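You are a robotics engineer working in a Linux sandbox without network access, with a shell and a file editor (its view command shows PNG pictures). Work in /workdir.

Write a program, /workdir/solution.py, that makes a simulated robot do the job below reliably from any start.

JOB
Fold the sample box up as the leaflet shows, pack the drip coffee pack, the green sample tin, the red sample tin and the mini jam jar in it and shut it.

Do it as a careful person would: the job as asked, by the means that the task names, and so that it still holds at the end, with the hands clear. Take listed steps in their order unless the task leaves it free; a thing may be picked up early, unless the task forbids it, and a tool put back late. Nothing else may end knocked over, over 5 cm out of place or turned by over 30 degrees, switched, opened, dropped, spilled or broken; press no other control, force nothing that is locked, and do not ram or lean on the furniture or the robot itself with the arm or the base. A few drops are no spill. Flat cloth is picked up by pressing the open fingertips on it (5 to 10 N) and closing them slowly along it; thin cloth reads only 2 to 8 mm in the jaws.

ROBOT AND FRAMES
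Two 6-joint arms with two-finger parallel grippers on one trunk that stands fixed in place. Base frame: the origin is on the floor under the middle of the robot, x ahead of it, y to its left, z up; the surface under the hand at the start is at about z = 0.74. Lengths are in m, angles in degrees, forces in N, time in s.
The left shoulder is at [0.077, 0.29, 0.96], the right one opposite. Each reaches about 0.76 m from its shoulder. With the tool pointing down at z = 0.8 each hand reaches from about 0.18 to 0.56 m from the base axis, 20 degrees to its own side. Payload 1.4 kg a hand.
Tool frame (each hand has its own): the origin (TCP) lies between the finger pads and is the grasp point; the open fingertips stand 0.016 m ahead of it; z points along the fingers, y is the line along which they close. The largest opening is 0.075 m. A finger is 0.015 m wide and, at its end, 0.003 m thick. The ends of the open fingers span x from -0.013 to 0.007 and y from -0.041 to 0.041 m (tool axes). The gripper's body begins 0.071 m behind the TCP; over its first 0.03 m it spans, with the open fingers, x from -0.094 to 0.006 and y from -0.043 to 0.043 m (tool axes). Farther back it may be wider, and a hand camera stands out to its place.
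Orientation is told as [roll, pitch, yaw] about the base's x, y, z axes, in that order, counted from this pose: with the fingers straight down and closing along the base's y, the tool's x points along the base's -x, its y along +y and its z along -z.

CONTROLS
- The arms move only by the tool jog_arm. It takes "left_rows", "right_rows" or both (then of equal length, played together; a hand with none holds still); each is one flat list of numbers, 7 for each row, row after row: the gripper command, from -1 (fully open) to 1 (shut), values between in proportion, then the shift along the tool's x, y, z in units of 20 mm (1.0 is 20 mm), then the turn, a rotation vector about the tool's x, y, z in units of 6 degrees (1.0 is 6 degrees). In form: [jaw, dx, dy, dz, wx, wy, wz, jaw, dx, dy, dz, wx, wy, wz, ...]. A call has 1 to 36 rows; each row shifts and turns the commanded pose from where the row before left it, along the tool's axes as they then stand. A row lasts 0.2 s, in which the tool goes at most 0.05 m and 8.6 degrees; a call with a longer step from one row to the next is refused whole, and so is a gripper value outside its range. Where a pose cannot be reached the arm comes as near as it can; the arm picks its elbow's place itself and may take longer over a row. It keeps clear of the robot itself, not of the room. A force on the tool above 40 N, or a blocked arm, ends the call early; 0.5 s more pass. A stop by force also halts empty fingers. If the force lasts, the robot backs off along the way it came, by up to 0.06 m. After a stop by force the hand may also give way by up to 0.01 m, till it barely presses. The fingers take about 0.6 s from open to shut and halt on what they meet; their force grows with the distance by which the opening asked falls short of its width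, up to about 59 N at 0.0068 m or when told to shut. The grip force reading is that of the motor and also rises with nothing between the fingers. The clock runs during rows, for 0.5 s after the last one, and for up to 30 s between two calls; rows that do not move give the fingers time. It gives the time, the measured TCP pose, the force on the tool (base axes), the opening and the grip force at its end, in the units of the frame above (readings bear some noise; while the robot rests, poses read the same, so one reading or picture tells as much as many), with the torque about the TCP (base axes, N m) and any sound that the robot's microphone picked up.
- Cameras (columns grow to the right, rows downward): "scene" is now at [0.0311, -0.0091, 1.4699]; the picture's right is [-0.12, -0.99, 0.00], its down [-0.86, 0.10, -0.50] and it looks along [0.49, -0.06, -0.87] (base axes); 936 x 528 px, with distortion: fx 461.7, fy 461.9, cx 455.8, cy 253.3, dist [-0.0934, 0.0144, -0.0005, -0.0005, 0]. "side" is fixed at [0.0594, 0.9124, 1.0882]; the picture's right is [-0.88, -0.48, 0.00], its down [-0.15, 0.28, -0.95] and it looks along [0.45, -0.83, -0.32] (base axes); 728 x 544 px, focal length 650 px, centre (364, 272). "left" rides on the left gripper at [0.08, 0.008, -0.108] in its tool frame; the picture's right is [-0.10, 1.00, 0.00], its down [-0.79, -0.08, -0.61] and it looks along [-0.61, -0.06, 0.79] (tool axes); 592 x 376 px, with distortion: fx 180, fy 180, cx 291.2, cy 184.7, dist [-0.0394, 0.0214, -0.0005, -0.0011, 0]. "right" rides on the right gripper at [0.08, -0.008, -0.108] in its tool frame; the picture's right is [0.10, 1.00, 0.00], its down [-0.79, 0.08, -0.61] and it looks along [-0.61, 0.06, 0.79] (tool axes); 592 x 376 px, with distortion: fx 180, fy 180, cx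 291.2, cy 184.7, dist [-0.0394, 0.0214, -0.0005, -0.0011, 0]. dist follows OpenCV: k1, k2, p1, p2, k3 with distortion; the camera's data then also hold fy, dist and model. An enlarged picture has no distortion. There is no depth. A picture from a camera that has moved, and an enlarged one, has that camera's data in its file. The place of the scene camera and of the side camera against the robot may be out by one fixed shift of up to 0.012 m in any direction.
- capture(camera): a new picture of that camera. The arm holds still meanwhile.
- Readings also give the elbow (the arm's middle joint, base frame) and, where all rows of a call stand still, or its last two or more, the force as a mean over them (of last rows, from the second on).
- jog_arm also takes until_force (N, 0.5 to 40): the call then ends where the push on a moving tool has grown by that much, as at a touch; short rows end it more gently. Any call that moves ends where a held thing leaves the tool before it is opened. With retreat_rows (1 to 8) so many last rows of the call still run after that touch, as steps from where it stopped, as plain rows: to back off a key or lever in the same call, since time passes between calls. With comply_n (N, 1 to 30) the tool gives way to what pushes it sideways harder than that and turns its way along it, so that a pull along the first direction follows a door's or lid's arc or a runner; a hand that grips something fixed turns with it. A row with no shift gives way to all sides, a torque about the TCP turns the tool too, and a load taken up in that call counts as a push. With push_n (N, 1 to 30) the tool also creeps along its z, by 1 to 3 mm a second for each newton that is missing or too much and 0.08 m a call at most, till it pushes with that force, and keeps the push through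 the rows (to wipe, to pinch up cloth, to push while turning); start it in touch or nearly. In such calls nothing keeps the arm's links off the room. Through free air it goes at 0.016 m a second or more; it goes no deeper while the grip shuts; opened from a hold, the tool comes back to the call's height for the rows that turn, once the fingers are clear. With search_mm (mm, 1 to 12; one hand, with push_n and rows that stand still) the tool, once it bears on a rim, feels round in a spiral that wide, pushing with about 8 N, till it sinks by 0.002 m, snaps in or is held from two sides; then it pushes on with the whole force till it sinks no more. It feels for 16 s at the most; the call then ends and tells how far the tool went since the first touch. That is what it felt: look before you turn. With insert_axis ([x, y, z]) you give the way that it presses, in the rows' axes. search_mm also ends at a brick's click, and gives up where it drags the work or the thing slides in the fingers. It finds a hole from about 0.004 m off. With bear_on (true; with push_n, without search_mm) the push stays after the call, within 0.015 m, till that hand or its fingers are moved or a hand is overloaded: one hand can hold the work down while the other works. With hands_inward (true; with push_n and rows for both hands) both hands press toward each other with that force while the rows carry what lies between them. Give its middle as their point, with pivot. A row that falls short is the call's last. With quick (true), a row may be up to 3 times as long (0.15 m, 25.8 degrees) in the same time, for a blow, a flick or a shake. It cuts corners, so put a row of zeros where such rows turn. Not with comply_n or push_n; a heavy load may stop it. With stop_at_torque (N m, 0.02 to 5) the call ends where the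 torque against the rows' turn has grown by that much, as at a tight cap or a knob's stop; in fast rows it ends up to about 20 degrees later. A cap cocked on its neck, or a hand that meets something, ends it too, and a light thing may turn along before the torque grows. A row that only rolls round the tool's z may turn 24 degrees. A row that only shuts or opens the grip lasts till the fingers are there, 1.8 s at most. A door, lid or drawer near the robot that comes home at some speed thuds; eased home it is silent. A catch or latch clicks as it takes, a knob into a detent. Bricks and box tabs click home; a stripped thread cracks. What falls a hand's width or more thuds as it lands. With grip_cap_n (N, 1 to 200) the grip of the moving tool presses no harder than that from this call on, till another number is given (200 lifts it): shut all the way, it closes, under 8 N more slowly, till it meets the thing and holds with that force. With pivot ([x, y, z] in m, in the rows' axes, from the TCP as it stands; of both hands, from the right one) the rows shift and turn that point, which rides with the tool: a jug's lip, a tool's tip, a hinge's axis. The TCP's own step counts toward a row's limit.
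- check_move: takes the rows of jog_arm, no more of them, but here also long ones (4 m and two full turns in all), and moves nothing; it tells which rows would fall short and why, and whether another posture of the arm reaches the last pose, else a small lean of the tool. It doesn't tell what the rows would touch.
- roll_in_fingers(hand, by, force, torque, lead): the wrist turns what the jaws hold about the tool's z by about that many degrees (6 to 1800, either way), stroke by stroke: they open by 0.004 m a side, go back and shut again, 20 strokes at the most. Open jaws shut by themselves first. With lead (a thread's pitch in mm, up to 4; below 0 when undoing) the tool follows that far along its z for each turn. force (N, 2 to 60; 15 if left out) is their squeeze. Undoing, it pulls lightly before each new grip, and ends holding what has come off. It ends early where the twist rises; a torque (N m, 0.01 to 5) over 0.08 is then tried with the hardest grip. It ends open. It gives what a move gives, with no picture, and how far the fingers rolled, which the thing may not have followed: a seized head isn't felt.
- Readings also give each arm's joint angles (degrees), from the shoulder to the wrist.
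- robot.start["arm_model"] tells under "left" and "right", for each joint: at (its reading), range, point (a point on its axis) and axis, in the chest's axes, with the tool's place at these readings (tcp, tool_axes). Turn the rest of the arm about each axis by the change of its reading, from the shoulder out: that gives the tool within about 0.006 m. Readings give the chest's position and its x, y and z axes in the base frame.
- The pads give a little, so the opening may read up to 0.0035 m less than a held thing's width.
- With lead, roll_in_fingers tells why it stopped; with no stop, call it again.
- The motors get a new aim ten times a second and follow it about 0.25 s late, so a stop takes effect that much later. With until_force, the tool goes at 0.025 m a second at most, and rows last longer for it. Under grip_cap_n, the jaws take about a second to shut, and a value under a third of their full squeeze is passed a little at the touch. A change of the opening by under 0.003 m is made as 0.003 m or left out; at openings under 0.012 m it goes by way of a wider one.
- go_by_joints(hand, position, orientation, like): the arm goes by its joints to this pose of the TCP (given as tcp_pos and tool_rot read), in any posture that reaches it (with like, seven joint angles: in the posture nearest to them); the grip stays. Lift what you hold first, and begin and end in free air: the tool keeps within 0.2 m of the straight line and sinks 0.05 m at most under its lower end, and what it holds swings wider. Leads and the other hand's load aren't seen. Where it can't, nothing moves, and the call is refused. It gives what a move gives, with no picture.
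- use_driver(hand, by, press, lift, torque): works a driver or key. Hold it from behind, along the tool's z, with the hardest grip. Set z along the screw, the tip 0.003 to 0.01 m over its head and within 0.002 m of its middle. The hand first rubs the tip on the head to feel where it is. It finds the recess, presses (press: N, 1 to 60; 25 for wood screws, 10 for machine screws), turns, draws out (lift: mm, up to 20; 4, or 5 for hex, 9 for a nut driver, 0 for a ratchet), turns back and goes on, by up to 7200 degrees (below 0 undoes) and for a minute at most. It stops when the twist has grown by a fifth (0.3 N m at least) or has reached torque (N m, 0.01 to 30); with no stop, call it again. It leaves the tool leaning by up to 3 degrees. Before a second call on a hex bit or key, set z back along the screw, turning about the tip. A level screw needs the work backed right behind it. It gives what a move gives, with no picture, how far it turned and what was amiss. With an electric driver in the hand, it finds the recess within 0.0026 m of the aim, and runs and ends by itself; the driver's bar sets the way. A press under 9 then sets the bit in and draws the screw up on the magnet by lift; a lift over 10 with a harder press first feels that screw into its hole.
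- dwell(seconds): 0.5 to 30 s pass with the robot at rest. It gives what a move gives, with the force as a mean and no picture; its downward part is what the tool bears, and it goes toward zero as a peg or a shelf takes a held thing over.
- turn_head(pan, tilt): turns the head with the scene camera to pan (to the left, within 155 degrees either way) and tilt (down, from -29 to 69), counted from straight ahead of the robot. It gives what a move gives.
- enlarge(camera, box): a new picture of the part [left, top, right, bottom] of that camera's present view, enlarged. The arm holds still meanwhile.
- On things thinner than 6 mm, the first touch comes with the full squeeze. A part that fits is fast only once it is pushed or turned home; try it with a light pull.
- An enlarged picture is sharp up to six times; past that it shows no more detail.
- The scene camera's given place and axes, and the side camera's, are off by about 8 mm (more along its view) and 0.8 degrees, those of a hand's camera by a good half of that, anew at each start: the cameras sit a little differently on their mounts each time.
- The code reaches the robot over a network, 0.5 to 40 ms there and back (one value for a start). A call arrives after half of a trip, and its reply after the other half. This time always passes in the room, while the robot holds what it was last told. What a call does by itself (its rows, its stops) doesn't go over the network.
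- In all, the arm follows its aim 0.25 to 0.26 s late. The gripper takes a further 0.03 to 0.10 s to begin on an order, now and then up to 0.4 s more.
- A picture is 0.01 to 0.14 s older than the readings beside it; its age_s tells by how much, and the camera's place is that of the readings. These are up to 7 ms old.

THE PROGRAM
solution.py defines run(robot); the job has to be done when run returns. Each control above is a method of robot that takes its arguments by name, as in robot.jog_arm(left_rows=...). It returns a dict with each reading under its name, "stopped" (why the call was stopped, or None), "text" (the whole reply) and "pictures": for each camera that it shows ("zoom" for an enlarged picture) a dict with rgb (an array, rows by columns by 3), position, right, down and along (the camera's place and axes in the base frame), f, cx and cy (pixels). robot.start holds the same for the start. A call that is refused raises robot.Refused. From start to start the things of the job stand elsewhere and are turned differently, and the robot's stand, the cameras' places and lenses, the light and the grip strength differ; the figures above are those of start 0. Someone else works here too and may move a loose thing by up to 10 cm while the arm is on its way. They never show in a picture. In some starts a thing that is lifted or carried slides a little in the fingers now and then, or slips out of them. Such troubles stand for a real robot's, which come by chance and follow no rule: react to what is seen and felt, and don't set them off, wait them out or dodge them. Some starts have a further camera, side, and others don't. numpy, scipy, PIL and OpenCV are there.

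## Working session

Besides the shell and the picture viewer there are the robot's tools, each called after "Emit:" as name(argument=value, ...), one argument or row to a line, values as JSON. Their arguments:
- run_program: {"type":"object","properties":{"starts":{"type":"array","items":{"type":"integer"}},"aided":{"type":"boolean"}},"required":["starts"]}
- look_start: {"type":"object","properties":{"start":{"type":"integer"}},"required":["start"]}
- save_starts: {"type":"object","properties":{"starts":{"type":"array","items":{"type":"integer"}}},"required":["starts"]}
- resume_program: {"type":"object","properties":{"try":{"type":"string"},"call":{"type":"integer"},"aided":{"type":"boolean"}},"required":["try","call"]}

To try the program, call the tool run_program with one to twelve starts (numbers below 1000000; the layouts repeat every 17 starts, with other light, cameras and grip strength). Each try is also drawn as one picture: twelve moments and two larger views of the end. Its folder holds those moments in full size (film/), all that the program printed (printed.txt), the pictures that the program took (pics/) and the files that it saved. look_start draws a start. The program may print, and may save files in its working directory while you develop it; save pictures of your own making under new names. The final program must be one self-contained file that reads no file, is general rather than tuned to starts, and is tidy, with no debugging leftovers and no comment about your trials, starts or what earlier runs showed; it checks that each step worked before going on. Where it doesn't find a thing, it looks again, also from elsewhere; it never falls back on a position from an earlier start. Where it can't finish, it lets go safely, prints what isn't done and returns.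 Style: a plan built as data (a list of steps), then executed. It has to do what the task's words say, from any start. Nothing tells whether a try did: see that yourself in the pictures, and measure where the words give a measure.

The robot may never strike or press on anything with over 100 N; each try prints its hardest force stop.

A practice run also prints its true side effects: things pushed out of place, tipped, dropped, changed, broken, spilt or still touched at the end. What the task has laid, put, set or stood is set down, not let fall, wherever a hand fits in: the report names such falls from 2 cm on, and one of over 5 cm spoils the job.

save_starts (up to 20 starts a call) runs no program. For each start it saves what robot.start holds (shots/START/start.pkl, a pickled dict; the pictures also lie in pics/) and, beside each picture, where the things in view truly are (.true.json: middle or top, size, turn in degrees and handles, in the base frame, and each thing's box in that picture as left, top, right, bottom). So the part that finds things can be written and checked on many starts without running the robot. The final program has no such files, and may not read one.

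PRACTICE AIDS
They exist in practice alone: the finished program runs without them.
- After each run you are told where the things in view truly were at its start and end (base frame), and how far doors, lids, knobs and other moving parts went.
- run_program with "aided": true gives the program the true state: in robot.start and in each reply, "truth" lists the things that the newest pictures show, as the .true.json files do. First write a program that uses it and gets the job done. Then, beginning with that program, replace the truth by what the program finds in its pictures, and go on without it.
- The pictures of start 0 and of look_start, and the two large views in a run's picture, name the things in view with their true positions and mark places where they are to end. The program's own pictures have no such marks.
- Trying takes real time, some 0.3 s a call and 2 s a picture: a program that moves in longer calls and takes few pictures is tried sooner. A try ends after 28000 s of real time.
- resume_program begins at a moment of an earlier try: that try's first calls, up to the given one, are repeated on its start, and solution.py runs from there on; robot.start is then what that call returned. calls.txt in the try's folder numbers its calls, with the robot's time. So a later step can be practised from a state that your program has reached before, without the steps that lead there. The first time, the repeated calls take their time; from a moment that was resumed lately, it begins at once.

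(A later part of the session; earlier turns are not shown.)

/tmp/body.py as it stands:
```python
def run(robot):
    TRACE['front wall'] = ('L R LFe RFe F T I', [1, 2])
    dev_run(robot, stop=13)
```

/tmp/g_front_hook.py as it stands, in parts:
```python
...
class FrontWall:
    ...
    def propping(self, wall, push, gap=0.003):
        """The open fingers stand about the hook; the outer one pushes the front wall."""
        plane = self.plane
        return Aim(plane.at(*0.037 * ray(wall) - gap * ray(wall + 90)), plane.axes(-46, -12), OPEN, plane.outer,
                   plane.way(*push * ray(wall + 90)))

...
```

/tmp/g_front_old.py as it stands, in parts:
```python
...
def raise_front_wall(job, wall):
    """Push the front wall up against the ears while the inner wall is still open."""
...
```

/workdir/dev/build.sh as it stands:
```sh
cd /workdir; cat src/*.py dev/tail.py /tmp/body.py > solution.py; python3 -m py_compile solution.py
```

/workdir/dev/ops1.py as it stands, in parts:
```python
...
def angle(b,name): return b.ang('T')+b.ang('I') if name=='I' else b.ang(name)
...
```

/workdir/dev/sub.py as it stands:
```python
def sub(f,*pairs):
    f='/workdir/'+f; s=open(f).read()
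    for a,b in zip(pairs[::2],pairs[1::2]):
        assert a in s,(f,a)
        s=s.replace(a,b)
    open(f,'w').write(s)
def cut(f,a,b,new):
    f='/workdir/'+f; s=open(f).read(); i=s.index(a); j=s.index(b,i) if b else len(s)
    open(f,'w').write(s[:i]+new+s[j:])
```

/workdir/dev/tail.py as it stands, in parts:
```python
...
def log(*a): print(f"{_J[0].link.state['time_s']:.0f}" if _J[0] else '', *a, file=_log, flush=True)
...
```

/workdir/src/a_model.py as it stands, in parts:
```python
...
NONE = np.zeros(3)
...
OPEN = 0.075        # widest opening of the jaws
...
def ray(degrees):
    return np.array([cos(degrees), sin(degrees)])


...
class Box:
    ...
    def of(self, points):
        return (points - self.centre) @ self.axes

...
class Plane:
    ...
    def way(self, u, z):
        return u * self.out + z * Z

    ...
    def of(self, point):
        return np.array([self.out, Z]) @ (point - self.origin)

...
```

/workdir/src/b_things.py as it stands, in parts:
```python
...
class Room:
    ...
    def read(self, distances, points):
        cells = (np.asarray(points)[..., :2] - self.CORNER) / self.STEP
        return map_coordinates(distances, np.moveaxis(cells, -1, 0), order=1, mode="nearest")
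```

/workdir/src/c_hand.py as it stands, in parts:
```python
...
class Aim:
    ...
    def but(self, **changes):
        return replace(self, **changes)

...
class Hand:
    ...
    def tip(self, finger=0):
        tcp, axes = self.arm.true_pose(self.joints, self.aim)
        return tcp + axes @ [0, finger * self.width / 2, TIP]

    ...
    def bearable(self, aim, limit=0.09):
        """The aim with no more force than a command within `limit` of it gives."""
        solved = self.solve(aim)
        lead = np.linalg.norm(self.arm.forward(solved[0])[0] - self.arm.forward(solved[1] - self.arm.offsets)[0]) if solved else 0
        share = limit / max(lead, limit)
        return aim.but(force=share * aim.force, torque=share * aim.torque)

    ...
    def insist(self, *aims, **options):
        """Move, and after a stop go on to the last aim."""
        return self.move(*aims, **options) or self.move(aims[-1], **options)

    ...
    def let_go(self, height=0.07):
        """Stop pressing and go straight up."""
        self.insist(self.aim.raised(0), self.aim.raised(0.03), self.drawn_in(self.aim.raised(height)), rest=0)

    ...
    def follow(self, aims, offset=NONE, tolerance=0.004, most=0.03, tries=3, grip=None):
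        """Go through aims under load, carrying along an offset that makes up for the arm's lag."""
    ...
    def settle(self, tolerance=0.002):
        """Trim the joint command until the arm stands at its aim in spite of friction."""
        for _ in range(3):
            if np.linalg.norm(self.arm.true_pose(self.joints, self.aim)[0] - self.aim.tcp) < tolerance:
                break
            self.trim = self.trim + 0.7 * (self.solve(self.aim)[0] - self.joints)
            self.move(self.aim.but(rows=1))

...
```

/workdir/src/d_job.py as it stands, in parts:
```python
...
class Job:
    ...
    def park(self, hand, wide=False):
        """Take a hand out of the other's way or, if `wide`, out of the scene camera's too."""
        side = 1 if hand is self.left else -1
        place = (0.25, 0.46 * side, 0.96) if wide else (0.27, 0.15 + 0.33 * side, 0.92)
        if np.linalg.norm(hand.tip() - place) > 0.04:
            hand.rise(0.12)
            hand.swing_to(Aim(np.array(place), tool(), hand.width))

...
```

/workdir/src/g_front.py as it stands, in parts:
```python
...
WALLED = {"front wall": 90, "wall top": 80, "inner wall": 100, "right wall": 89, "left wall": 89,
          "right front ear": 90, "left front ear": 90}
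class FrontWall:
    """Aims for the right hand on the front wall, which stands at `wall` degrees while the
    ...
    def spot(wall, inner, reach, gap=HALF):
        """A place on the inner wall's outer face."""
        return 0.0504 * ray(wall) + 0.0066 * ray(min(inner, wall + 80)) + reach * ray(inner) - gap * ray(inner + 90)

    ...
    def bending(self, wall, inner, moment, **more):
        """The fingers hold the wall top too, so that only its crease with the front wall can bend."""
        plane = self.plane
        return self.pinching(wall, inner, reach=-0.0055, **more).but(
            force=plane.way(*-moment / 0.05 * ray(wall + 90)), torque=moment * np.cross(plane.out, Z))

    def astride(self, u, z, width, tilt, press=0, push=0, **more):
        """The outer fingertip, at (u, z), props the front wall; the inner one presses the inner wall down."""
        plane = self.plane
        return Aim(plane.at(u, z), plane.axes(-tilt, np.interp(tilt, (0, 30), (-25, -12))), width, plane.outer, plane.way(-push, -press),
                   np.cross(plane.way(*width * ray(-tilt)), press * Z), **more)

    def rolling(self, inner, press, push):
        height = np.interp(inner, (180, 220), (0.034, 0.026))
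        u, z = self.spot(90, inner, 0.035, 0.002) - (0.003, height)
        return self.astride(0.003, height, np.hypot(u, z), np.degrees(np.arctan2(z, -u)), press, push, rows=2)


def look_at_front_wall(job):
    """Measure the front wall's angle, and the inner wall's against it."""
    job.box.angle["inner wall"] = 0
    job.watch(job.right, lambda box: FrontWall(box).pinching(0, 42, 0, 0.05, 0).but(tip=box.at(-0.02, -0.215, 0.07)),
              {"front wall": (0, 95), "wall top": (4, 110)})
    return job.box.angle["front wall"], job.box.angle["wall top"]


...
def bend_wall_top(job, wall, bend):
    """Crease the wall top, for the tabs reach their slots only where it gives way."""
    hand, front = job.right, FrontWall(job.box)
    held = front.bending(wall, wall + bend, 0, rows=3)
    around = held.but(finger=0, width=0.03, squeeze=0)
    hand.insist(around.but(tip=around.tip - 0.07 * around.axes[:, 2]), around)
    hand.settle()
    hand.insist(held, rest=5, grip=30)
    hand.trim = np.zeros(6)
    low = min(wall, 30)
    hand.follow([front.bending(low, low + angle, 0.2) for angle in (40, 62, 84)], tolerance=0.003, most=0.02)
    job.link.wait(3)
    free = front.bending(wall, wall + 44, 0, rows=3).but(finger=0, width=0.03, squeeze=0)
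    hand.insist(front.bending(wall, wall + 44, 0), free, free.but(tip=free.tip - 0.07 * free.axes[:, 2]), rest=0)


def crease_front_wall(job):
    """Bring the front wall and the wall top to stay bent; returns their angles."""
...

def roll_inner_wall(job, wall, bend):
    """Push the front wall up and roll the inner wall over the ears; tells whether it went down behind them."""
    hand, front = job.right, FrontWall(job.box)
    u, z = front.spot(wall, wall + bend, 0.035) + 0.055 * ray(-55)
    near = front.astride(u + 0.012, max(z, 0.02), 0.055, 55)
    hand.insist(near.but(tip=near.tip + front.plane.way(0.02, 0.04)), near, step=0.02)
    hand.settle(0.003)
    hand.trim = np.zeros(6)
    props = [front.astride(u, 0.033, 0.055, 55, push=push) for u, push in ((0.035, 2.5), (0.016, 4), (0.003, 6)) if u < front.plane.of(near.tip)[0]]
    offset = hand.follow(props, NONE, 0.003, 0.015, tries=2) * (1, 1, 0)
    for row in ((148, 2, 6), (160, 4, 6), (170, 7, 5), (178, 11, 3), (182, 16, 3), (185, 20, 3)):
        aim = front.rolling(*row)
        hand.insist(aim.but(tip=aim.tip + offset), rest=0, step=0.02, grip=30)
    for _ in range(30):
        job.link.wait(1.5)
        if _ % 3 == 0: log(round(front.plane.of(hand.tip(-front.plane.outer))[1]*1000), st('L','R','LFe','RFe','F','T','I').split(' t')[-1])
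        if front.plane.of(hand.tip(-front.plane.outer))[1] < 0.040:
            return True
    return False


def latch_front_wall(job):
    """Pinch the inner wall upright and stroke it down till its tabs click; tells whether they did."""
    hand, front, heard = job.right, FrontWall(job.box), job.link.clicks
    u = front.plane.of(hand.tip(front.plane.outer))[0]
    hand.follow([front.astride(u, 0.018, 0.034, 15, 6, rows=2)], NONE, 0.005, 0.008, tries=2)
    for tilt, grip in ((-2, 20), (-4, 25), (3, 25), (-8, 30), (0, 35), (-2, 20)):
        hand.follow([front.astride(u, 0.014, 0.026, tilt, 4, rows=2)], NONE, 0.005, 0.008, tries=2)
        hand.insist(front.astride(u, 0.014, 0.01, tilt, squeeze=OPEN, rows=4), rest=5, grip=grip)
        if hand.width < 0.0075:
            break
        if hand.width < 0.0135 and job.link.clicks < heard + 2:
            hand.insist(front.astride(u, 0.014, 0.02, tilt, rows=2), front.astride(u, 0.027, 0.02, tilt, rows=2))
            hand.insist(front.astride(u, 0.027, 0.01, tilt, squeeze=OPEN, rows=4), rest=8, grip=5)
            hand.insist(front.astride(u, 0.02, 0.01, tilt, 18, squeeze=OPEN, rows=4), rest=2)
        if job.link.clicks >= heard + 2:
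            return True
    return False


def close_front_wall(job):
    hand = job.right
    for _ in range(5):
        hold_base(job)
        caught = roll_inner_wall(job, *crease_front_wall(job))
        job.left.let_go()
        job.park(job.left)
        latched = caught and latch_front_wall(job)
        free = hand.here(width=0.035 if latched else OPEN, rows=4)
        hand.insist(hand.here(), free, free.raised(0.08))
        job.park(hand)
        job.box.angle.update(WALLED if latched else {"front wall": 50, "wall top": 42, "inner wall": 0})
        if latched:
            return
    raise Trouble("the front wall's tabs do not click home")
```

```bash
cd /workdir; python - <<'EOF'
exec(open('/workdir/dev/sub.py').read())
f='src/g_front.py'
sub(f,'reach=-0.0055','reach=-0.008','low = min(wall, 30)','low = min(wall, 26)','(40, 62, 84)','(40, 62, 82)')
cut(f,'    def rolling(self','def look_at_front_wall','''    def propping(self, wall, push):
        """The inner finger leads the inner wall, the outer one follows the front wall."""
        return self.astride(*0.031 * ray(wall) - 0.003 * ray(wall + 90), 0.057, 56, push=push)

    def rolling(self, wall, inner, press):
        """The outer finger props the front wall while the inner one rolls the inner wall down."""
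        prop = self.plane.of(self.propping(wall, 0).tip)
        u, z = self.spot(wall, inner, 0.035, 0.002) - prop
        tilt = np.clip(np.degrees(np.arctan2(z, -u)), 12, 56)
        return self.astride(*prop, np.hypot(u, z), tilt, press, np.interp(press, (2, 9), (4, 2)), rows=2)


''')
cut(f,'def roll_inner_wall','def close_front_wall','''def roll_inner_wall(job, wall, bend):
    """Push the front wall up and roll the inner wall over the ears; tells whether it went down behind them.

    It has to press the side walls upright by their ears.  Where these jam, the front wall is rocked."""
    hand, front = job.right, FrontWall(job.box)
    plane = front.plane
    u, z = front.spot(wall, wall + bend, 0.035) + 0.057 * ray(-56)
    near = front.astride(u + 0.012, np.clip(z, 0.018, 0.028), 0.057, 56)
    hand.insist(near.but(tip=near.tip + plane.way(0.02, 0.04)), near, step=0.02)
    hand.settle(0.003)
    hand.trim = np.zeros(6)
    props = [front.propping(*row) for row in ((35, 2), (55, 3), (70, 4), (80, 4.5)) if row[0] > min(wall, 60) - 15]
    offset, inner = hand.follow(props, NONE, 0.003, 0.015, tries=2), 140
    rocking = [(72, 12), (68, 10), (74, 6), (82, 4), (86, 4), (86, 7), (84, 10), (82, 13), (80, 15), (80, 15)]
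    for wall, press in [(80, press) for press in (2, 3, 4, 6, 8, 10, 12, 14)] + 5 * rocking:
        aim = front.rolling(wall, inner + 10, press)
        hand.insist(aim.but(tip=aim.tip + offset), rest=0, step=0.02, grip=30)
        height = plane.of(hand.tip(-plane.outer))[1]
        if height < 0.04:
            return True
        inner = min(range(130, 200), key=lambda angle: abs(front.spot(wall, angle, 0.035, 0.002)[1] - height))
        lag = (aim.tip - hand.tip(plane.outer)) @ plane.out
        offset = np.clip(offset + 0.7 * lag * plane.out, -0.025, 0.025)
    return False


def latch_front_wall(job):
    """Pinch the inner wall upright and stroke it down till its tabs click; tells whether they did."""
    hand, front, heard = job.right, FrontWall(job.box), job.link.clicks
    u = front.plane.of(hand.tip(front.plane.outer))[0]
    hand.insist(front.astride(u, 0.016, 0.04, 12, 4, rows=2))
    job.left.let_go()
    job.park(job.left)
    for tilt, grip in ((0, 5), (-3, 5), (3, 8), (0, 12), (-6, 8), (0, 5)):
        u = front.plane.of(hand.tip(front.plane.outer))[0]
        hand.follow([front.astride(u, 0.014, min(hand.width + 0.01, 0.03), tilt, 2, rows=2)], NONE, 0.005, 0.008, tries=2)
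        hand.insist(front.astride(u, 0.014, 0.01, tilt, squeeze=OPEN, rows=4), rest=5, grip=18)
        if hand.width < 0.0075:
            break
        if hand.width < 0.0135 and job.link.clicks < heard + 2:
            u = front.plane.of(hand.tip(front.plane.outer))[0]
            hand.insist(front.astride(u, 0.014, 0.02, tilt, rows=2), front.astride(u, 0.03, 0.02, tilt, rows=2))
            hand.insist(front.astride(u, 0.03, 0.01, tilt, squeeze=OPEN, rows=4), rest=8, grip=grip)
            hand.insist(front.astride(u, 0.022, 0.01, tilt, 0, squeeze=OPEN, rows=4).but(force=-15 * Z), rest=2)
        if job.link.clicks >= heard + 2:
            return True
    return False


''')
sub(f,'''        caught = roll_inner_wall(job, *crease_front_wall(job))
        job.left.let_go()
        job.park(job.left)
        latched = caught and latch_front_wall(job)
''','''        latched = roll_inner_wall(job, *crease_front_wall(job)) and latch_front_wall(job)
''','''        job.park(hand)
        job.box.angle.update(WALLED''','''        job.park(hand)
        job.park(job.left)
        job.box.angle.update(WALLED''')
EOF
sh dev/build.sh; grep -n "look (call" runs/135_start{3,4,5}/log.txt | cut -c1-70
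cat > dev/fw.sh <<'EOF'
#!/bin/sh
# front-wall trace of the newest run
d=$(ls -dt /workdir/runs/*/ | sed -n "${1:-1}p"); echo $d
awk '/== 12 |resumed/,/== 13 /' $d/log.txt | sed 's/LFe=/e/;s/ RFe=/,/;s/^\([0-9]*\)  */\1 /;s/ r roll_i//;s/ 0 L=/ /;s/ R=/,/' | grep -v " r lift_f\| l \| r close" | cut -c1-100 | awk '/ r bend_w/{if(++n%4)next} {print}'
EOF
chmod +x dev/fw.sh
```

```text
runs/135_start3/log.txt:48:397 -- look (call 312)
runs/135_start3/log.txt:57:415 -- look (call 324)
runs/135_start3/log.txt:69:436 -- look (call 338)
runs/135_start3/log.txt:95:527 -- look (call 396)
runs/135_start4/log.txt:50:451 -- look (call 349)
runs/135_start4/log.txt:60:470 -- look (call 362)
runs/135_start4/log.txt:71:490 -- look (call 375)
runs/135_start4/log.txt:109:557 -- look (call 433)
runs/135_start4/log.txt:118:575 -- look (call 445)
runs/135_start4/log.txt:152:682 -- look (call 520)
runs/135_start5/log.txt:46:423 -- look (call 326)
runs/135_start5/log.txt:55:442 -- look (call 338)
runs/135_start5/log.txt:67:463 -- look (call 352)
```

Emit:
resume_program(
  try="135_start4",
  call=342,
  aided=true,
)

```text
start 4: the program ran to its end; ended at 947 s after 425 calls; force stops 1, the hardest at 40 N; side effects: none; picture: runs/136_start4/film.png
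truly, at the start (base frame, m): sample box middle [0.436, 0.275, 0.741], turned -3.0 degrees; drip coffee pack middle [0.329, -0.187, 0.754], turned -93.0 degrees; sample box inside top [0.436, 0.277, 0.743], turned -3.0 degrees; sample tin middle [0.542, -0.016, 0.754], turned 124.0 degrees; sample tin middle [0.418, -0.19, 0.754], turned 106.0 degrees; mini jam jar middle [0.386, -0.043, 0.757], turned 43.0 degrees; sample box left front ear middle [0.32, 0.176, 0.741], turned to -0.0 degrees (shut 90.0, open 0.0); sample box front wall middle [0.431, 0.171, 0.741], turned to -0.0 degrees (shut 90.0, open 0.0); sample box left side middle [0.325, 0.281, 0.741], turned to 0.0 degrees (shut 90.0, open 0.0); sample box wall top middle [0.43, 0.143, 0.741], turned to -0.0 degrees (shut 90.0, open 0.0); sample box inner wall middle [0.428, 0.115, 0.741], turned to 0.0 degrees (shut 90.0, open 0.0); sample box left back ear middle [0.33, 0.385, 0.741], turned to 0.0 degrees (shut 90.0, open 0.0); sample box right front ear middle [0.542, 0.165, 0.741], turned to -0.0 degrees (shut 90.0, open 0.0); sample box back wall middle [0.441, 0.38, 0.741], turned to -0.0 degrees (shut 90.0, open 0.0); sample box right side middle [0.548, 0.27, 0.741], turned to 0.0 degrees (shut 90.0, open 0.0); sample box right back ear middle [0.553, 0.374, 0.741], turned to 0.0 degrees (shut 90.0, open 0.0)
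truly, at the end (base frame, m): sample box middle [0.398, 0.101, 0.742], turned -1.0 degrees; drip coffee pack middle [0.329, -0.275, 0.754], turned 179.0 degrees; sample box inside top [0.398, 0.102, 0.743], turned -1.0 degrees; sample tin middle [0.542, -0.338, 0.755], turned 124.0 degrees; sample tin middle [0.425, -0.256, 0.755], turned 103.0 degrees; mini jam jar middle [0.509, -0.258, 0.757], turned 43.0 degrees; sample box lid flap middle [0.404, 0.398, 0.742], turned to 0.0 degrees (shut 90.0, open 0.0); sample box left lid wing middle [0.301, 0.309, 0.742], turned to 0.0 degrees (shut 90.0, open 0.0); sample box left front ear middle [0.338, 0.026, 0.767], turned to 89.6 degrees (shut 90.0, open 0.0); sample box wall top middle [0.396, 0.025, 0.792], turned to 81.4 degrees (shut 90.0, open 0.0); sample box front wall middle [0.396, 0.021, 0.767], turned to 89.5 degrees (shut 90.0, open 0.0); sample box lid middle [0.402, 0.304, 0.741], turned to 0.0 degrees (shut 90.0, open 0.0); sample box inner wall middle [0.396, 0.029, 0.768], turned to 97.7 degrees (shut 90.0, open 0.0); sample box right front ear middle [0.454, 0.024, 0.767], turned to 89.6 degrees (shut 90.0, open 0.0); sample box left side middle [0.311, 0.103, 0.767], turned to 88.9 degrees (shut 90.0, open 0.0); sample box right lid wing middle [0.504, 0.305, 0.742], turned to 0.0 degrees (shut 90.0, open 0.0)
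truly, parts that move: sample box left front ear turns from 90 (shut) to 0 (open) degrees: -0 at the start, -4.3 to 123.7 on the way, 89.6 at the end; sample box front wall turns from 90 (shut) to 0 (open) degrees: -0 at the start, -0.2 to 90.4 on the way, 89.5 at the end; sample box left side turns from 90 (shut) to 0 (open) degrees: 0 at the start, 0 to 136.6 on the way, 88.9 at the end; sample box wall top turns from 90 (shut) to 0 (open) degrees: -0 at the start, -0.2 to 125.9 on the way, 81.4 at the end; sample box inner wall turns from 90 (shut) to 0 (open) degrees: 0 at the start, -8.3 to 109.2 on the way, 97.7 at the end; sample box left back ear turns from 90 (shut) to 0 (open) degrees: 0 at the start, -4.3 to 161.9 on the way, 93.4 at the end; sample box right front ear turns from 90 (shut) to 0 (open) degrees: -0 at the start, -1.5 to 135.6 on the way, 89.6 at the end; sample box back wall turns from 90 (shut) to 0 (open) degrees: -0 at the start, -0.6 to 2.4 on the way, -0 at the end
```

```bash
cd /workdir; dev/fw.sh
```

```text
/workdir/runs/136_start4/
444 resumed /workdir/runs/135_start4/steps.pkl close the front wall 0.1
444 == 12 close the front wall (call 342, real 395) [0.406 0.149 y-3 t0 L=79,78 e71,78 LBe=94 RBe=95
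447 fit [-1.5 -1.8] -0 err [-2.1 -5.1] 0.3 T=20/9 I=0/10,90/78 (0.1s)
451 -- look (call 349)
453 fit [ 1.3 -2.4] -0 err [-1.8 -1.5] 1.2 F=0/0 T=17/9 I=0/10,90/78 (1.0s)
470 -- look (call 362)
472 fit [-1.5 -1.9] 0 err [-2.2 -4.4] 1.5 F=33/33 T=22/11 I=0/11,90/79 (1.0s)
480 r bend_w [-122   23] [-124   22] w3 g30 [2 4] 73,76 e71,79 F=24 T=30 I=12
490 r bend_w [-123   92] [-152   85] w30 g0 [2 3] 73,76 e71,79 F=25 T=42 I=7
490 -- look (call 375)
492 fit [ 0.3 -2.3] -0 err [-1.9 -5.7] 1.4 F=29/25 T=44/42 I=0/7,90/79 (1.0s)
495 [-150   66] [-182   19] w57 g0 [2 6] 73,76 e71,79 F=25 T=42 I=7
496 [-149   66] [-181   18] w57 g0 [2 6] 73,76 e71,79 F=25 T=42 I=7
497 [-73  69] [-104   22] w56 g0 [2 6] 72,75 e80,81 F=64 T=57 I=14
498 [-72  68] [-102   20] w57 g0 [2 6] 72,75 e79,81 F=64 T=60 I=15
499 [-68  69] [-98  21] w56 g0 [2 7] 72,75 e80,82 F=65 T=60 I=14
500 [-60  77] [-89  29] w57 g0 [2 7] 72,75 e80,81 F=65 T=60 I=15
500 [-60  77] [-90  29] w57 g0 [2 7] 72,75 e80,81 F=65 T=60 I=15
501 [-60  77] [-90  29] w57 g1 [2 7] 72,75 e80,81 F=65 T=60 I=15
502 [-55  73] [-87  30] w54 g0 [2 7] 72,75 e85,83 F=69 T=61 I=16
503 [-48  70] [-84  30] w54 g1 [2 7] 72,75 e95,91 F=75 T=61 I=17
504 [-48  68] [-84  32] w51 g1 [2 7] 73,75 e97,94 F=77 T=61 I=18
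505 [-47  68] [-84  32] w52 g2 [2 7] 73,76 e99,95 F=77 T=61 I=20
506 [-49  66] [-87  31] w52 g4 [2 7] 74,77 e98,94 F=75 T=64 I=21
507 [-49  65] [-86  33] w49 g4 [2 7] 76,78 e99,95 F=75 T=65 I=22
508 !! stopped in row 2 (right hand): the arm was blocked (hand on something outside) roll_inner_wal
508 [-44  70] [-81  37] w49 g1 [3 7] 76,78 e99,95 F=76 T=66 I=19
510 !! stopped in row 5 (right hand): the arm was blocked (hand on something outside) roll_inner_wal
510 [-43  72] [-79  39] w49 g1 [ 4 12] 78,80 e89,86 F=73 T=66 I=18
512 [-75  47] [-115   17] w50 g4 [ 4 13] 91,91 e87,87 F=31 T=101 I=23
513 [-51  45] [-86  32] w38 g2 [10 42] 91,91 e87,87 F=25 T=105 I=21
514 [-52  45] [-87  32] w38 g2 [10 42] 91,91 e87,87 F=25 T=105 I=21
515 [-51  45] [-86  32] w38 g0 [10 42] 91,91 e87,87 F=25 T=105 I=21
516 [-44  46] [-83  34] w41 g0 [13 50] 91,91 e87,88 F=24 T=106 I=21
517 [-44  46] [-83  35] w41 g0 [13 50] 91,91 e87,88 F=24 T=106 I=21
518 [-43  47] [-83  35] w41 g1 [13 50] 91,91 e87,88 F=24 T=106 I=21
519 [-69  17] [-108    8] w41 g1 [12 49] 82,80 e85,86 F=0 T=126 I=20
520 r latch_ [-87  11] [-127    5] w41 g0 [12 51] 79,79 e72,79 F=15 T=70 I=11
524 r latch_ [-115    3] [-145    5] w30 g0 [12 51] 79,79 e72,79 F=16 T=65 I=11
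525 r latch_ [-108   10] [-138   11] w30 g0 [12 51] 79,79 e72,79 F=16 T=65 I=11
527 r latch_ [-135    6]  w0 g0 [12 51] 79,79 e72,79 F=16 T=65 I=11
534 fit FAILED [0.417 0.189 y-4 t0 L=79,79 e72,79 LBe=94 RBe=95 F=17 T=65 I=11]
536 fit FAILED [0.417 0.189 y-4 t0 L=79,79 e72,79 LBe=94 RBe=95 F=17 T=65 I=11]
538 fit [ 4.  29.3] -0 err [ -8.9 -22.4] 1.3 F=45/17 T=42/65 I=0/11,90/79 (0.4s)
541 fit [ 3.1 15.9] -0 err [-5.7 -6.5] 1.2 F=40/17 T=44/65 I=0/11,89/79 (0.5s)
544 fit [6.6 3.2] -0 err [ 0.8 -3.3] 1.2 F=40/17 T=44/65 I=0/11,89/79 (0.5s)
554 fit FAILED [0.410 0.153 y-2 t0 L=79,79 e71,79 LBe=94 RBe=95 F=15 T=64 I=11]
556 fit [2.3 4.4] -0 err [ 0.5 -3.6] 0.5 F=41/15 T=47/64 I=0/11,89/79 (0.5s)
559 fit [-7.7 -1.7] 0 err [-7.2 -5.3] 0.5 F=38/15 T=49/64 I=0/11,87/79 (0.5s)
563 -- look (call 446)
566 fit [5.9 1.2] 0 err [-1.3 -4.1] 0.7 F=22/15 T=67/64 I=0/11,87/79 (0.9s)
583 -- look (call 459)
585 fit [-0.  -4.1] 0 err [-1.4 -8.2] 0.9 F=19/21 T=72/49 I=0/7,87/79 (2.9s)
607 -- look (call 474)
609 fit FAILED [0.409 0.153 y-2 t0 L=72,78 e72,79 LBe=94 RBe=95 F=23 T=44 I=7]
613 fit [-5.3  2.2] 0 err [-5.7 -6.1] 1.0 F=20/23 T=56/44 I=0/7,87/79 (0.9s)
631 -- look (call 491)
633 fit [3.6 2.2] -0 err [-2.1 -3.9] 1.0 F=23/23 T=52/43 I=0/7,87/79 (0.9s)
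636 [-152   67] [-184   20] w57 g0 [2 4] 72,78 e72,79 F=23 T=43 I=7
637 [-151   65] [-183   18] w57 g0 [2 4] 72,78 e72,79 F=23 T=43 I=7
638 [-74  71] [-104   23] w56 g0 [2 4] 72,78 e74,79 F=48 T=78 I=13
639 [-72  69] [-102   21] w57 g0 [2 4] 73,78 e75,79 F=48 T=80 I=13
640 [-68  71] [-98  23] w57 g0 [2 4] 73,78 e76,79 F=49 T=80 I=13
640 [-64  70] [-95  22] w57 g2 [2 4] 73,78 e80,79 F=53 T=79 I=13
641 [-63  70] [-94  22] w57 g1 [2 4] 73,78 e81,79 F=54 T=79 I=13
642 [-58  73] [-90  26] w57 g2 [2 5] 73,77 e83,81 F=63 T=70 I=13
643 [-57  74] [-89  27] w57 g2 [2 5] 73,76 e84,82 F=65 T=69 I=13
644 [-52  71] [-86  29] w54 g2 [2 5] 73,76 e93,88 F=72 T=68 I=13
645 [-45  67] [-83  31] w52 g1 [2 5] 74,77 e104,99 F=79 T=68 I=13
646 [-43  66] [-82  33] w52 g0 [2 5] 75,78 e107,102 F=81 T=68 I=13
646 [-45  66] [-85  33] w52 g1 [2 5] 75,78 e105,100 F=80 T=68 I=14
648 [-48  65] [-86  35] w49 g2 [2 5] 76,79 e103,97 F=76 T=71 I=16
649 [-49  64] [-88  35] w49 g3 [2 5] 77,80 e102,96 F=74 T=73 I=16
650 [-50  63] [-90  34] w49 g3 [2 5] 79,81 e102,96 F=73 T=75 I=17
651 [-52  52] [-93  26] w49 g3 [2 5] 90,90 e100,96 F=69 T=88 I=22
652 [-51  52] [-89  34] w42 g7 [2 5] 90,90 e100,96 F=69 T=86 I=25
653 [-53  51] [-90  33] w41 g8 [2 5] 90,90 e100,95 F=69 T=86 I=25
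654 [-52  52] [-89  34] w40 g8 [2 5] 90,90 e98,94 F=69 T=86 I=25
655 [-46  53] [-87  36] w44 g0 [2 5] 90,90 e96,96 F=73 T=90 I=18
656 [-45  52] [-86  36] w45 g1 [2 5] 90,90 e97,98 F=74 T=90 I=18
656 [-44  51] [-85  36] w44 g1 [2 5] 90,90 e99,99 F=75 T=90 I=18
657 [-44  51] [-86  36] w45 g0 [2 5] 91,91 e99,99 F=75 T=89 I=20
658 [-44  51] [-86  35] w45 g2 [2 5] 91,91 e100,100 F=76 T=86 I=24
659 [-45  49] [-86  33] w43 g9 [2 5] 91,91 e97,100 F=76 T=84 I=27
660 [-44  48] [-85  33] w43 g6 [2 5] 91,91 e94,97 F=77 T=81 I=32
661 [-49  47] [-86  33] w40 g8 [2 5] 91,91 e90,94 F=77 T=78 I=38
662 [-50  48] [-86  33] w38 g7 [2 5] 91,91 e89,91 F=77 T=78 I=38
663 [-51  49] [-86  33] w38 g7 [2 5] 91,91 e89,89 F=77 T=79 I=36
664 [-50  51] [-90  36] w42 g1 [2 5] 90,90 e89,89 F=74 T=84 I=25
665 [-48  52] [-90  36] w45 g0 [2 5] 89,89 e88,88 F=74 T=84 I=25
666 [-48  51] [-90  34] w46 g1 [2 5] 90,90 e89,89 F=74 T=85 I=26
667 [-47  51] [-90  35] w46 g1 [2 5] 90,90 e89,89 F=74 T=83 I=29
668 [-47  50] [-87  35] w43 g2 [2 5] 90,90 e89,89 F=75 T=79 I=35
668 [-48  49] [-89  34] w43 g2 [2 5] 90,90 e89,89 F=75 T=76 I=39
670 [-47  48] [-88  35] w43 g2 [2 5] 90,90 e89,89 F=76 T=74 I=43
670 [-48  48] [-86  34] w40 g6 [2 5] 90,90 e89,89 F=76 T=74 I=43
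671 [-51  48] [-86  33] w38 g7 [2 5] 90,90 e89,89 F=76 T=74 I=43
672 [-49  49] [-87  33] w41 g1 [2 5] 90,90 e89,89 F=76 T=79 I=35
673 [-49  49] [-88  35] w41 g0 [2 5] 90,90 e89,89 F=75 T=82 I=30
674 [-45  51] [-87  37] w44 g0 [2 5] 90,90 e89,89 F=74 T=82 I=30
675 [-46  50] [-87  35] w44 g1 [2 5] 90,90 e89,89 F=75 T=81 I=31
676 [-46  49] [-88  34] w44 g2 [2 5] 90,90 e89,89 F=75 T=79 I=34
677 [-47  48] [-86  34] w42 g4 [2 5] 90,90 e89,89 F=76 T=75 I=41
678 [-46  47] [-86  33] w42 g2 [2 5] 90,90 e89,89 F=76 T=72 I=45
679 [-46  47] [-85  34] w42 g2 [2 5] 90,90 e89,89 F=76 T=71 I=47
680 [-50  46] [-86  33] w38 g11 [2 5] 90,90 e89,89 F=77 T=66 I=55
681 [-52  46] [-87  32] w37 g7 [2 5] 90,90 e89,89 F=77 T=68 I=52
682 [-51  46] [-86  32] w37 g7 [2 5] 90,90 e89,89 F=77 T=68 I=51
683 [-51  51] [-90  38] w42 g0 [2 5] 89,89 e88,88 F=73 T=77 I=35
684 [-50  52] [-91  36] w44 g0 [2 5] 89,89 e88,88 F=73 T=77 I=35
685 [-49  51] [-91  35] w45 g1 [2 5] 89,89 e88,88 F=73 T=77 I=35
686 [-48  50] [-90  35] w45 g2 [2 5] 90,90 e89,89 F=73 T=76 I=40
687 [-49  49] [-91  34] w45 g2 [2 5] 90,90 e89,89 F=74 T=71 I=46
688 [-48  48] [-88  34] w42 g2 [2 5] 90,90 e89,89 F=75 T=68 I=51
688 [-48  47] [-89  34] w42 g2 [2 5] 90,90 e89,89 F=75 T=66 I=53
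689 [-49  47] [-86  34] w39 g6 [2 5] 90,90 e89,89 F=76 T=66 I=54
690 [-51  47] [-86  34] w37 g8 [2 5] 90,90 e89,89 F=76 T=65 I=54
691 [-50  48] [-88  32] w41 g1 [2 5] 90,90 e89,89 F=75 T=72 I=45
692 [-48  49] [-86  36] w40 g0 [2 5] 90,90 e89,89 F=75 T=76 I=39
693 [-45  49] [-86  35] w43 g0 [2 5] 90,90 e89,89 F=74 T=76 I=38
694 [-45  49] [-87  36] w44 g1 [2 5] 90,90 e89,89 F=74 T=76 I=39
695 [-46  48] [-87  34] w44 g0 [2 5] 90,90 e89,89 F=75 T=71 I=46
696 [-46  47] [-85  34] w41 g4 [2 5] 90,90 e89,89 F=76 T=68 I=51
697 [-46  46] [-85  33] w41 g2 [2 5] 90,90 e89,89 F=76 T=64 I=57
698 [-46  45] [-86  33] w41 g3 [2 5] 90,90 e89,89 F=77 T=63 I=58
708 fit [-6.8  2.3] -1 err [-3.8 -3.6] 1.2 F=48/42 T=42/59 I=0/30,86/79 (0.5s)
712 -- look (call 573)
714 fit [3.2 0.1] 0 err [-0.6 -3.5] 1.3 F=44/42 T=83/59 I=0/30,86/79 (0.9s)
717 [-104   72] [-136   24] w57 g0 [1 4] 78,78 e73,79 F=42 T=59 I=30
718 [-70  70] [-101   22] w57 g0 [1 4] 76,78 e76,79 F=50 T=63 I=30
719 [-71  68] [-102   20] w57 g0 [1 4] 76,78 e75,79 F=49 T=66 I=31
720 [-69  69] [-100   20] w57 g0 [1 4] 76,78 e75,79 F=48 T=66 I=31
720 [-68  70] [-99  21] w57 g0 [1 4] 76,78 e75,79 F=48 T=66 I=31
721 [-64  72] [-95  24] w57 g0 [1 4] 74,78 e77,79 F=55 T=60 I=31
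722 [-62  73] [-94  25] w57 g1 [1 4] 74,78 e78,80 F=57 T=59 I=31
723 [-57  75] [-89  27] w57 g1 [1 4] 74,76 e82,83 F=67 T=54 I=29
723 [-56  76] [-88  28] w57 g2 [1 4] 74,76 e84,83 F=68 T=54 I=29
724 [-52  70] [-87  28] w54 g1 [1 4] 74,76 e89,86 F=72 T=53 I=29
725 [-45  67] [-83  32] w52 g0 [1 4] 74,76 e101,97 F=81 T=52 I=29
726 [-44  66] [-84  34] w52 g0 [1 4] 75,77 e102,98 F=82 T=53 I=30
727 [-44  65] [-85  33] w52 g1 [1 4] 75,77 e102,98 F=81 T=52 I=31
728 [-46  65] [-84  35] w49 g2 [1 4] 75,77 e101,97 F=80 T=51 I=34
729 [-47  65] [-85  35] w49 g2 [1 4] 75,77 e101,97 F=80 T=51 I=35
730 [-50  65] [-88  35] w49 g4 [1 4] 76,78 e98,94 F=78 T=50 I=38
731 !! stopped in row 2 (right hand): the arm was blocked (hand on something outside) roll_inner_wal
731 [-44  70] [-82  39] w49 g1 [2 5] 76,78 e98,94 F=78 T=52 I=35
734 !! stopped in row 6 (right hand): the arm was blocked (hand on something outside) roll_inner_wal
734 [-45  73] [-82  41] w49 g0 [ 3 12] 77,78 e86,84 F=69 T=55 I=35
736 !! stopped in row 5 (right hand): the arm was blocked (hand on something outside) roll_inner_wal
736 [-58  69] [-93  36] w49 g0 [ 4 16] 79,79 e80,80 F=54 T=64 I=34
737 [-67  60] [-105   27] w50 g4 [ 3 17] 80,80 e78,78 F=45 T=71 I=36
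738 [-67  50] [-104   25] w45 g2 [ 3 17] 90,89 e89,92 F=39 T=85 I=37
739 [-45  50] [-83  34] w41 g1 [ 3 40] 91,89 e88,92 F=38 T=86 I=37
740 [-39  51] [-80  36] w44 g1 [ 3 45] 90,89 e89,93 F=41 T=85 I=37
741 [-38  52] [-79  37] w44 g0 [ 3 45] 90,89 e89,93 F=41 T=85 I=37
742 [-39  51] [-81  36] w44 g2 [ 3 45] 90,89 e89,93 F=41 T=85 I=37
743 [-43  51] [-84  35] w44 g2 [ 3 45] 91,90 e87,91 F=38 T=86 I=37
744 [-45  50] [-86  34] w44 g3 [ 3 45] 91,90 e87,90 F=36 T=86 I=37
745 [-79  13] [-119    3] w42 g2 [-2 37] 82,81 e93,93 F=0 T=115 I=53
746 r latch_ [-81  16] [-121    8] w42 g1 [-2 37] 78,78 e88,88 F=0 T=110 I=47
750 r latch_ [-104    3] [-134    4] w30 g0 [ 0 41] 78,78 e72,79 F=13 T=64 I=30
751 r latch_ [-97  10] [-126   11] w30 g0 [ 1 43] 78,78 e72,79 F=17 T=64 I=30
753 r latch_ [-123    7]  w0 g0 [ 1 43] 78,78 e72,79 F=17 T=60 I=30
760 fit FAILED [0.405 0.199 y-2 t0 L=78,78 e71,79 LBe=94 RBe=95 F=20 T=60 I=30]
762 fit FAILED [0.405 0.199 y-2 t0 L=78,78 e71,79 LBe=94 RBe=95 F=20 T=60 I=30]
764 fit [-4.5 30.5] 1 err [ -6.1 -17.1] 0.8 F=42/20 T=42/60 I=0/30,86/79 (0.1s)
767 fit [ 2.5 11.8] -0 err [-3.5 -5.2] 0.7 F=40/20 T=44/60 I=0/30,85/79 (0.5s)
769 fit [6.1 1.2] -0 err [ 2.6 -4. ] 0.7 F=40/20 T=45/60 I=0/30,85/79 (0.5s)
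780 fit [1.4 4.7] -1 err [ 2.6 -3.3] 0.3 F=41/16 T=46/60 I=0/30,85/78 (0.6s)
784 fit [-4.9 -0.9] 0 err [-2.3 -4.2] 0.3 F=39/16 T=49/60 I=0/30 (0.5s)
788 -- look (call 646)
790 fit [0.7 1.8] 0 err [-1.6 -2.4] 0.4 F=19/16 T=85/60 I=0/30 (0.9s)
798 !! row 9 (row 9: the arm would meet the other arm lift_front_wall
813 -- look (call 663)
815 fit [-1.2 -5.3] 0 err [-2.8 -8.7] 1.6 F=15/23 T=81/50 (3.0s)
837 -- look (call 678)
839 fit FAILED [0.404 0.147 y-2 t0 L=72,76 e72,79 LBe=94 RBe=95 F=30 T=42 I=2]
843 fit FAILED [0.404 0.147 y-2 t0 L=72,76 e72,79 LBe=94 RBe=95 F=30 T=42 I=2]
848 fit [-2.5 -9.7] -0 err [ -2.3 -11.4] 0.5 F=3/30 T=86/42 (1.7s)
852 fit [-2.9 -1.9] 0 err [ -5.2 -13.4] 0.8 F=18/30 T=81/42 (3.0s)
875 -- look (call 703)
877 fit [-2.3 -2.3] 1 err [-3.5 -3.7] 1.6 F=24/30 T=53/39 (0.9s)
880 [-150   66] [-182   19] w57 g0 [3 4] 71,76 e72,79 F=30 T=39 I=2
881 [-72  70] [-102   22] w57 g0 [3 4] 71,76 e77,79 F=57 T=71 I=12
882 [-70  69] [-100   21] w57 g0 [3 4] 72,76 e78,79 F=57 T=73 I=13
882 [-70  68] [-100   20] w57 g0 [3 4] 72,76 e78,79 F=57 T=73 I=13
883 [-68  70] [-99  22] w57 g0 [3 5] 72,76 e78,79 F=57 T=72 I=13
884 [-63  75] [-94  27] w57 g1 [3 5] 72,76 e77,79 F=59 T=70 I=13
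884 [-59  76] [-90  28] w57 g1 [3 5] 72,75 e80,82 F=66 T=64 I=12
885 [-57  77] [-88  29] w57 g1 [3 5] 72,74 e82,83 F=70 T=60 I=11
886 [-52  73] [-85  30] w54 g0 [3 5] 72,75 e91,89 F=76 T=60 I=12
887 [-46  69] [-83  30] w54 g1 [3 5] 74,76 e98,96 F=79 T=61 I=15
888 [-46  67] [-84  33] w51 g1 [3 5] 75,76 e100,97 F=80 T=62 I=16
889 [-48  66] [-87  33] w51 g1 [3 5] 76,77 e98,96 F=78 T=65 I=18
890 [-48  65] [-88  32] w52 g2 [3 5] 77,78 e98,95 F=76 T=65 I=21
891 [-48  64] [-87  33] w49 g3 [3 5] 78,79 e99,96 F=76 T=66 I=23
892 [-48  63] [-87  33] w49 g3 [3 5] 78,80 e100,97 F=76 T=66 I=24
894 !! stopped in row 2 (right hand): the arm was blocked (hand on something outside) roll_inner_wal
894 [-43  66] [-81  36] w49 g1 [3 5] 80,81 e101,99 F=78 T=70 I=20
896 [-56  52] [-97  25] w49 g4 [3 5] 90,90 e89,90 F=65 T=83 I=31
896 [-55  51] [-93  33] w42 g2 [3 5] 90,90 e89,90 F=65 T=80 I=34
897 [-56  52] [-92  34] w40 g12 [3 5] 90,90 e89,90 F=65 T=79 I=36
898 [-56  51] [-92  34] w40 g12 [3 5] 90,90 e89,90 F=65 T=78 I=36
899 [-42  48] [-83  32] w44 g1 [4 7] 91,92 e95,104 F=77 T=84 I=27
900 [-42  48] [-83  36] w43 g0 [4 7] 90,92 e92,104 F=77 T=84 I=27
901 [-41  49] [-83  36] w44 g0 [4 7] 90,92 e89,104 F=77 T=84 I=27
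902 [-41  49] [-83  35] w44 g1 [4 7] 90,92 e89,104 F=78 T=83 I=29
903 [-43  48] [-85  34] w44 g2 [4 7] 89,92 e89,104 F=78 T=80 I=32
904 [-44  48] [-84  34] w43 g12 [4 7] 89,92 e89,104 F=78 T=79 I=34
905 [-44  48] [-84  34] w43 g11 [4 7] 89,92 e89,104 F=78 T=79 I=34
906 [-47  47] [-84  32] w40 g8 [4 7] 89,92 e89,104 F=79 T=75 I=38
907 [-51  47] [-85  31] w38 g6 [4 7] 89,92 e89,104 F=78 T=77 I=36
908 [-51  48] [-86  32] w38 g5 [3 6] 89,92 e89,104 F=78 T=78 I=34
909 [-50  50] [-89  35] w42 g1 [3 6] 89,91 e89,100 F=78 T=83 I=28
910 [-47  50] [-90  34] w45 g0 [3 6] 89,91 e89,100 F=77 T=83 I=27
910 [-47  49] [-90  33] w45 g1 [3 6] 90,92 e89,100 F=78 T=84 I=28
912 [-47  48] [-88  35] w43 g2 [4 6] 90,92 e89,100 F=78 T=82 I=32
912 [-50  47] [-90  33] w43 g2 [4 6] 90,92 e89,100 F=78 T=81 I=34
913 [-48  47] [-86  35] w40 g2 [4 6] 90,92 e89,100 F=79 T=80 I=35
914 [-48  47] [-86  35] w40 g3 [4 6] 90,92 e89,100 F=79 T=79 I=35
915 [-50  46] [-85  33] w38 g6 [4 6] 90,92 e89,100 F=79 T=79 I=36
917 [-50  46] [-85  31] w38 g13 [4 6] 89,92 e89,100 F=79 T=78 I=37
918 [-50  46] [-85  31] w38 g12 [4 6] 90,92 e89,100 F=79 T=78 I=37
918 [-49  48] [-87  34] w41 g1 [4 5] 90,91 e89,96 F=79 T=83 I=29
919 [-47  48] [-89  34] w44 g1 [4 5] 90,91 e89,93 F=79 T=84 I=28
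920 [-46  48] [-88  34] w44 g1 [4 5] 90,90 e89,91 F=79 T=82 I=31
922 [-49  45] [-89  32] w42 g3 [4 5] 90,90 e89,90 F=80 T=77 I=41
923 [-49  39] [-89  28] w42 g2 [4 5] 90,90 e89,89 F=82 T=64 I=66
924 r latch_ [-58  13] [-99   6] w41 g0 [ -1 -11] 90,90 e90,90 F=88 T=93 I=54
928 r latch_ [-78   6] [-108    7] w30 g3 [ -2 -24] 90,90 e90,90 F=89 T=95 I=62
929 r latch_ [-76   8] [-106   10] w30 g2 [ -1 -23] 1 L=90,90 e90,90 F=89 T=95 I=62
932 r latch_ [-89   9] [-107   10] w19 g12 [  1 -25] 1 L=88,88 e90,90 F=89 T=78 I=91
932 r latch_ [-86   8] [-115   10] w29 g2 [  1 -31] 88,88 e90,90 F=88 T=83 I=78
933 r latch_ [-84   7] [-113   10] w29 g1 [  1 -29] 89,89 e90,90 F=88 T=84 I=77
936 r latch_ [-100   12] [-110   12] w10 g8 [  3 -27] 2 L=88,88 e90,90 F=90 T=71 I=109
938 !! heard: click, click latch_front_wall
938 r latch_ [-97  22] [-117   23] w19 g0 [  3 -27] 89,89 e90,90 F=90 T=80 I=99
940 r latch_ [-103   26] [-113   27] w10 g7 [  3 -31] 2 L=89,89 e90,90 F=90 T=80 I=100
942 r latch_ [-105    7] [-115    7] w10 g5 [  1 -31] 89,89 e90,90 F=90 T=81 I=99
947 == 13 set the box for packing (call 767, real 1058) [0.398 0.101 y-1 t0 L=89,89 e90,90 LBe=93 RB
```

```bash
cd /workdir; python - <<'EOF'
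exec(open('/workdir/dev/sub.py').read())
f='src/g_front.py'
cut(f,'    def propping(self','def look_at_front_wall','''    def propping(self, wall, push):
        """The inner finger leads the inner wall, the outer one follows the front wall."""
        return self.astride(*0.032 * ray(wall) - 0.003 * ray(wall + 90), 0.057, 56, push=push)

    def rolling(self, height, press):
        """The outer finger keeps the front wall upright; the inner one, at a height, presses the inner wall down."""
        u, z = -np.sqrt(max(0.037 ** 2 - (height - 0.052) ** 2, 0.0002)) - 0.009, height - 0.032
        return self.astride(0.003, 0.032, np.hypot(u, z), np.clip(np.degrees(np.arctan2(z, -u)), 12, 56), press, 5, rows=2)


''')
cut(f,'def roll_inner_wall','def latch_front_wall','''def raise_front_wall(job, wall, bend):
    """Push the front wall upright, against the ears."""
    hand, front = job.right, FrontWall(job.box)
    u, z = front.spot(wall, wall + bend, 0.035) + 0.057 * ray(-56)
    near = front.astride(u + 0.012, np.clip(z, 0.018, 0.028), 0.057, 56)
    hand.insist(near.but(tip=near.tip + front.plane.way(0.02, 0.04)), near, step=0.02)
    hand.settle(0.003)
    hand.trim = np.zeros(6)
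    props = [front.propping(*row) for row in ((35, 2), (55, 3), (75, 4.5), (90, 6)) if row[0] > min(wall, 60) - 15]
    return hand.follow(props, NONE, 0.003, 0.012, tries=2)


def roll_inner_wall(job, offset):
    """Roll the inner wall over the ears; tells whether it went down behind them.

    It presses the side walls upright by their ears, which takes a while.  Where it then
    rests on the ears, the press is eased, so that they spring to the front wall."""
    hand, front = job.right, FrontWall(job.box)
    press, low, easing, held = 0, None, False, 0
    for _ in range(130):
        height = front.plane.of(hand.tip(-front.plane.outer))[1]
        if height < 0.04:
            return front.plane.of(hand.tip(front.plane.outer))[0] < 0.025
        if easing:
            press -= 1.5
            easing = press > 2 and height < low + 0.005
        elif press < 11:
            press, held = min(press + 2, 11), 0
        else:
            held += 6 if height < 0.056 else 1
            easing, low = held > 30, height
        aim = front.rolling(height - 0.005, press)
        hand.insist(hand.bearable(aim.but(tip=aim.tip + offset), 0.075), rest=0, step=0.02, grip=30)
    return False


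''')
sub(f,'roll_inner_wall(job, *crease_front_wall(job))','roll_inner_wall(job, raise_front_wall(job, *crease_front_wall(job)))')
EOF
sh dev/build.sh
cat > dev/fw.sh <<'EOF'
#!/bin/sh
# short front-wall trace of the newest run
d=$(ls -dt /workdir/runs/*/ | sed -n "${1:-1}p"); echo $d
awk '/== 12 |resumed/,/== 13 /' $d/log.txt | sed 's/LFe=/e/;s/ RFe=/,/;s/^\([0-9]*\)  */\1 /;s/ r roll_i//;s/ r raise_/ ^/;s/ r latch_/ L/;s/ [012] L=/ /;s/ R=/,/;s/ w\([0-9]*\) g\([0-9]*\)/ \1g\2/;s/  */ /g;s/\[ /[/g;s/=//g' | grep -v " r lift_f\| l \| r close\| r bend\| fit \|look" | cut -c1-90 | awk -v k=${2:-2} '/^[0-9]* \[/{if(++n%k)next} {print}' | head -${3:-50}
EOF
```

```text
(no output)
```

Emit:
resume_program(
  try="135_start4",
  call=342,
  aided=true,
)

```text
start 4: the program ran to its end; ended at 612 s after 143 calls; force stops 1, the hardest at 40 N; side effects: none; picture: runs/137_start4/film.png
truly, at the start (base frame, m): sample box middle [0.436, 0.275, 0.741], turned -3.0 degrees; drip coffee pack middle [0.329, -0.187, 0.754], turned -93.0 degrees; sample box inside top [0.436, 0.277, 0.743], turned -3.0 degrees; sample tin middle [0.542, -0.016, 0.754], turned 124.0 degrees; sample tin middle [0.418, -0.19, 0.754], turned 106.0 degrees; mini jam jar middle [0.386, -0.043, 0.757], turned 43.0 degrees; sample box left front ear middle [0.32, 0.176, 0.741], turned to -0.0 degrees (shut 90.0, open 0.0); sample box front wall middle [0.431, 0.171, 0.741], turned to -0.0 degrees (shut 90.0, open 0.0); sample box left side middle [0.325, 0.281, 0.741], turned to 0.0 degrees (shut 90.0, open 0.0); sample box wall top middle [0.43, 0.143, 0.741], turned to -0.0 degrees (shut 90.0, open 0.0); sample box inner wall middle [0.428, 0.115, 0.741], turned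 to 0.0 degrees (shut 90.0, open 0.0); sample box left back ear middle [0.33, 0.385, 0.741], turned to 0.0 degrees (shut 90.0, open 0.0); sample box right front ear middle [0.542, 0.165, 0.741], turned to -0.0 degrees (shut 90.0, open 0.0); sample box back wall middle [0.441, 0.38, 0.741], turned to -0.0 degrees (shut 90.0, open 0.0); sample box right side middle [0.548, 0.27, 0.741], turned to 0.0 degrees (shut 90.0, open 0.0); sample box right back ear middle [0.553, 0.374, 0.741], turned to 0.0 degrees (shut 90.0, open 0.0)
truly, at the end (base frame, m): sample box middle [0.403, 0.152, 0.742], turned -3.0 degrees; drip coffee pack middle [0.329, -0.275, 0.754], turned 179.0 degrees; sample box inside top [0.403, 0.154, 0.743], turned -3.0 degrees; sample tin middle [0.542, -0.338, 0.755], turned 124.0 degrees; sample tin middle [0.425, -0.256, 0.755], turned 103.0 degrees; mini jam jar middle [0.509, -0.258, 0.757], turned 43.0 degrees; sample box left lid wing middle [0.315, 0.364, 0.742], turned to 0.2 degrees (shut 90.0, open 0.0); sample box lid flap middle [0.421, 0.45, 0.742], turned to 0.0 degrees (shut 90.0, open 0.0); sample box lid middle [0.415, 0.355, 0.741], turned to 0.0 degrees (shut 90.0, open 0.0); sample box left front ear middle [0.341, 0.08, 0.767], turned to 89.6 degrees (shut 90.0, open 0.0); sample box wall top middle [0.399, 0.076, 0.792], turned to 80.6 degrees (shut 90.0, open 0.0); sample box front wall middle [0.398, 0.073, 0.767], turned to 89.5 degrees (shut 90.0, open 0.0); sample box left back ear middle [0.349, 0.23, 0.767], turned to 93.6 degrees (shut 90.0, open 0.0); sample box inner wall middle [0.399, 0.08, 0.768], turned to 98.5 degrees (shut 90.0, open 0.0); sample box back wall middle [0.409, 0.256, 0.742], turned to -0.0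 degrees (shut 90.0, open 0.0); sample box right front ear middle [0.456, 0.073, 0.767], turned to 89.6 degrees (shut 90.0, open 0.0)
truly, parts that move: sample box left front ear turns from 90 (shut) to 0 (open) degrees: -0 at the start, -0 to 116.4 on the way, 89.6 at the end; sample box front wall turns from 90 (shut) to 0 (open) degrees: -0 at the start, -0 to 93.2 on the way, 89.5 at the end; sample box left side turns from 90 (shut) to 0 (open) degrees: 0 at the start, 0 to 90.5 on the way, 88.7 at the end; sample box wall top turns from 90 (shut) to 0 (open) degrees: -0 at the start, -0 to 98 on the way, 80.6 at the end; sample box inner wall turns from 90 (shut) to 0 (open) degrees: 0 at the start, 0 to 110.2 on the way, 98.5 at the end; sample box left back ear turns from 90 (shut) to 0 (open) degrees: 0 at the start, 0 to 94.1 on the way, 93.6 at the end; sample box right front ear turns from 90 (shut) to 0 (open) degrees: -0 at the start, -0 to 114.3 on the way, 89.6 at the end; sample box back wall turns from 90 (shut) to 0 (open) degrees: -0 at the start, -0.1 to 2.4 on the way, -0 at the end
```

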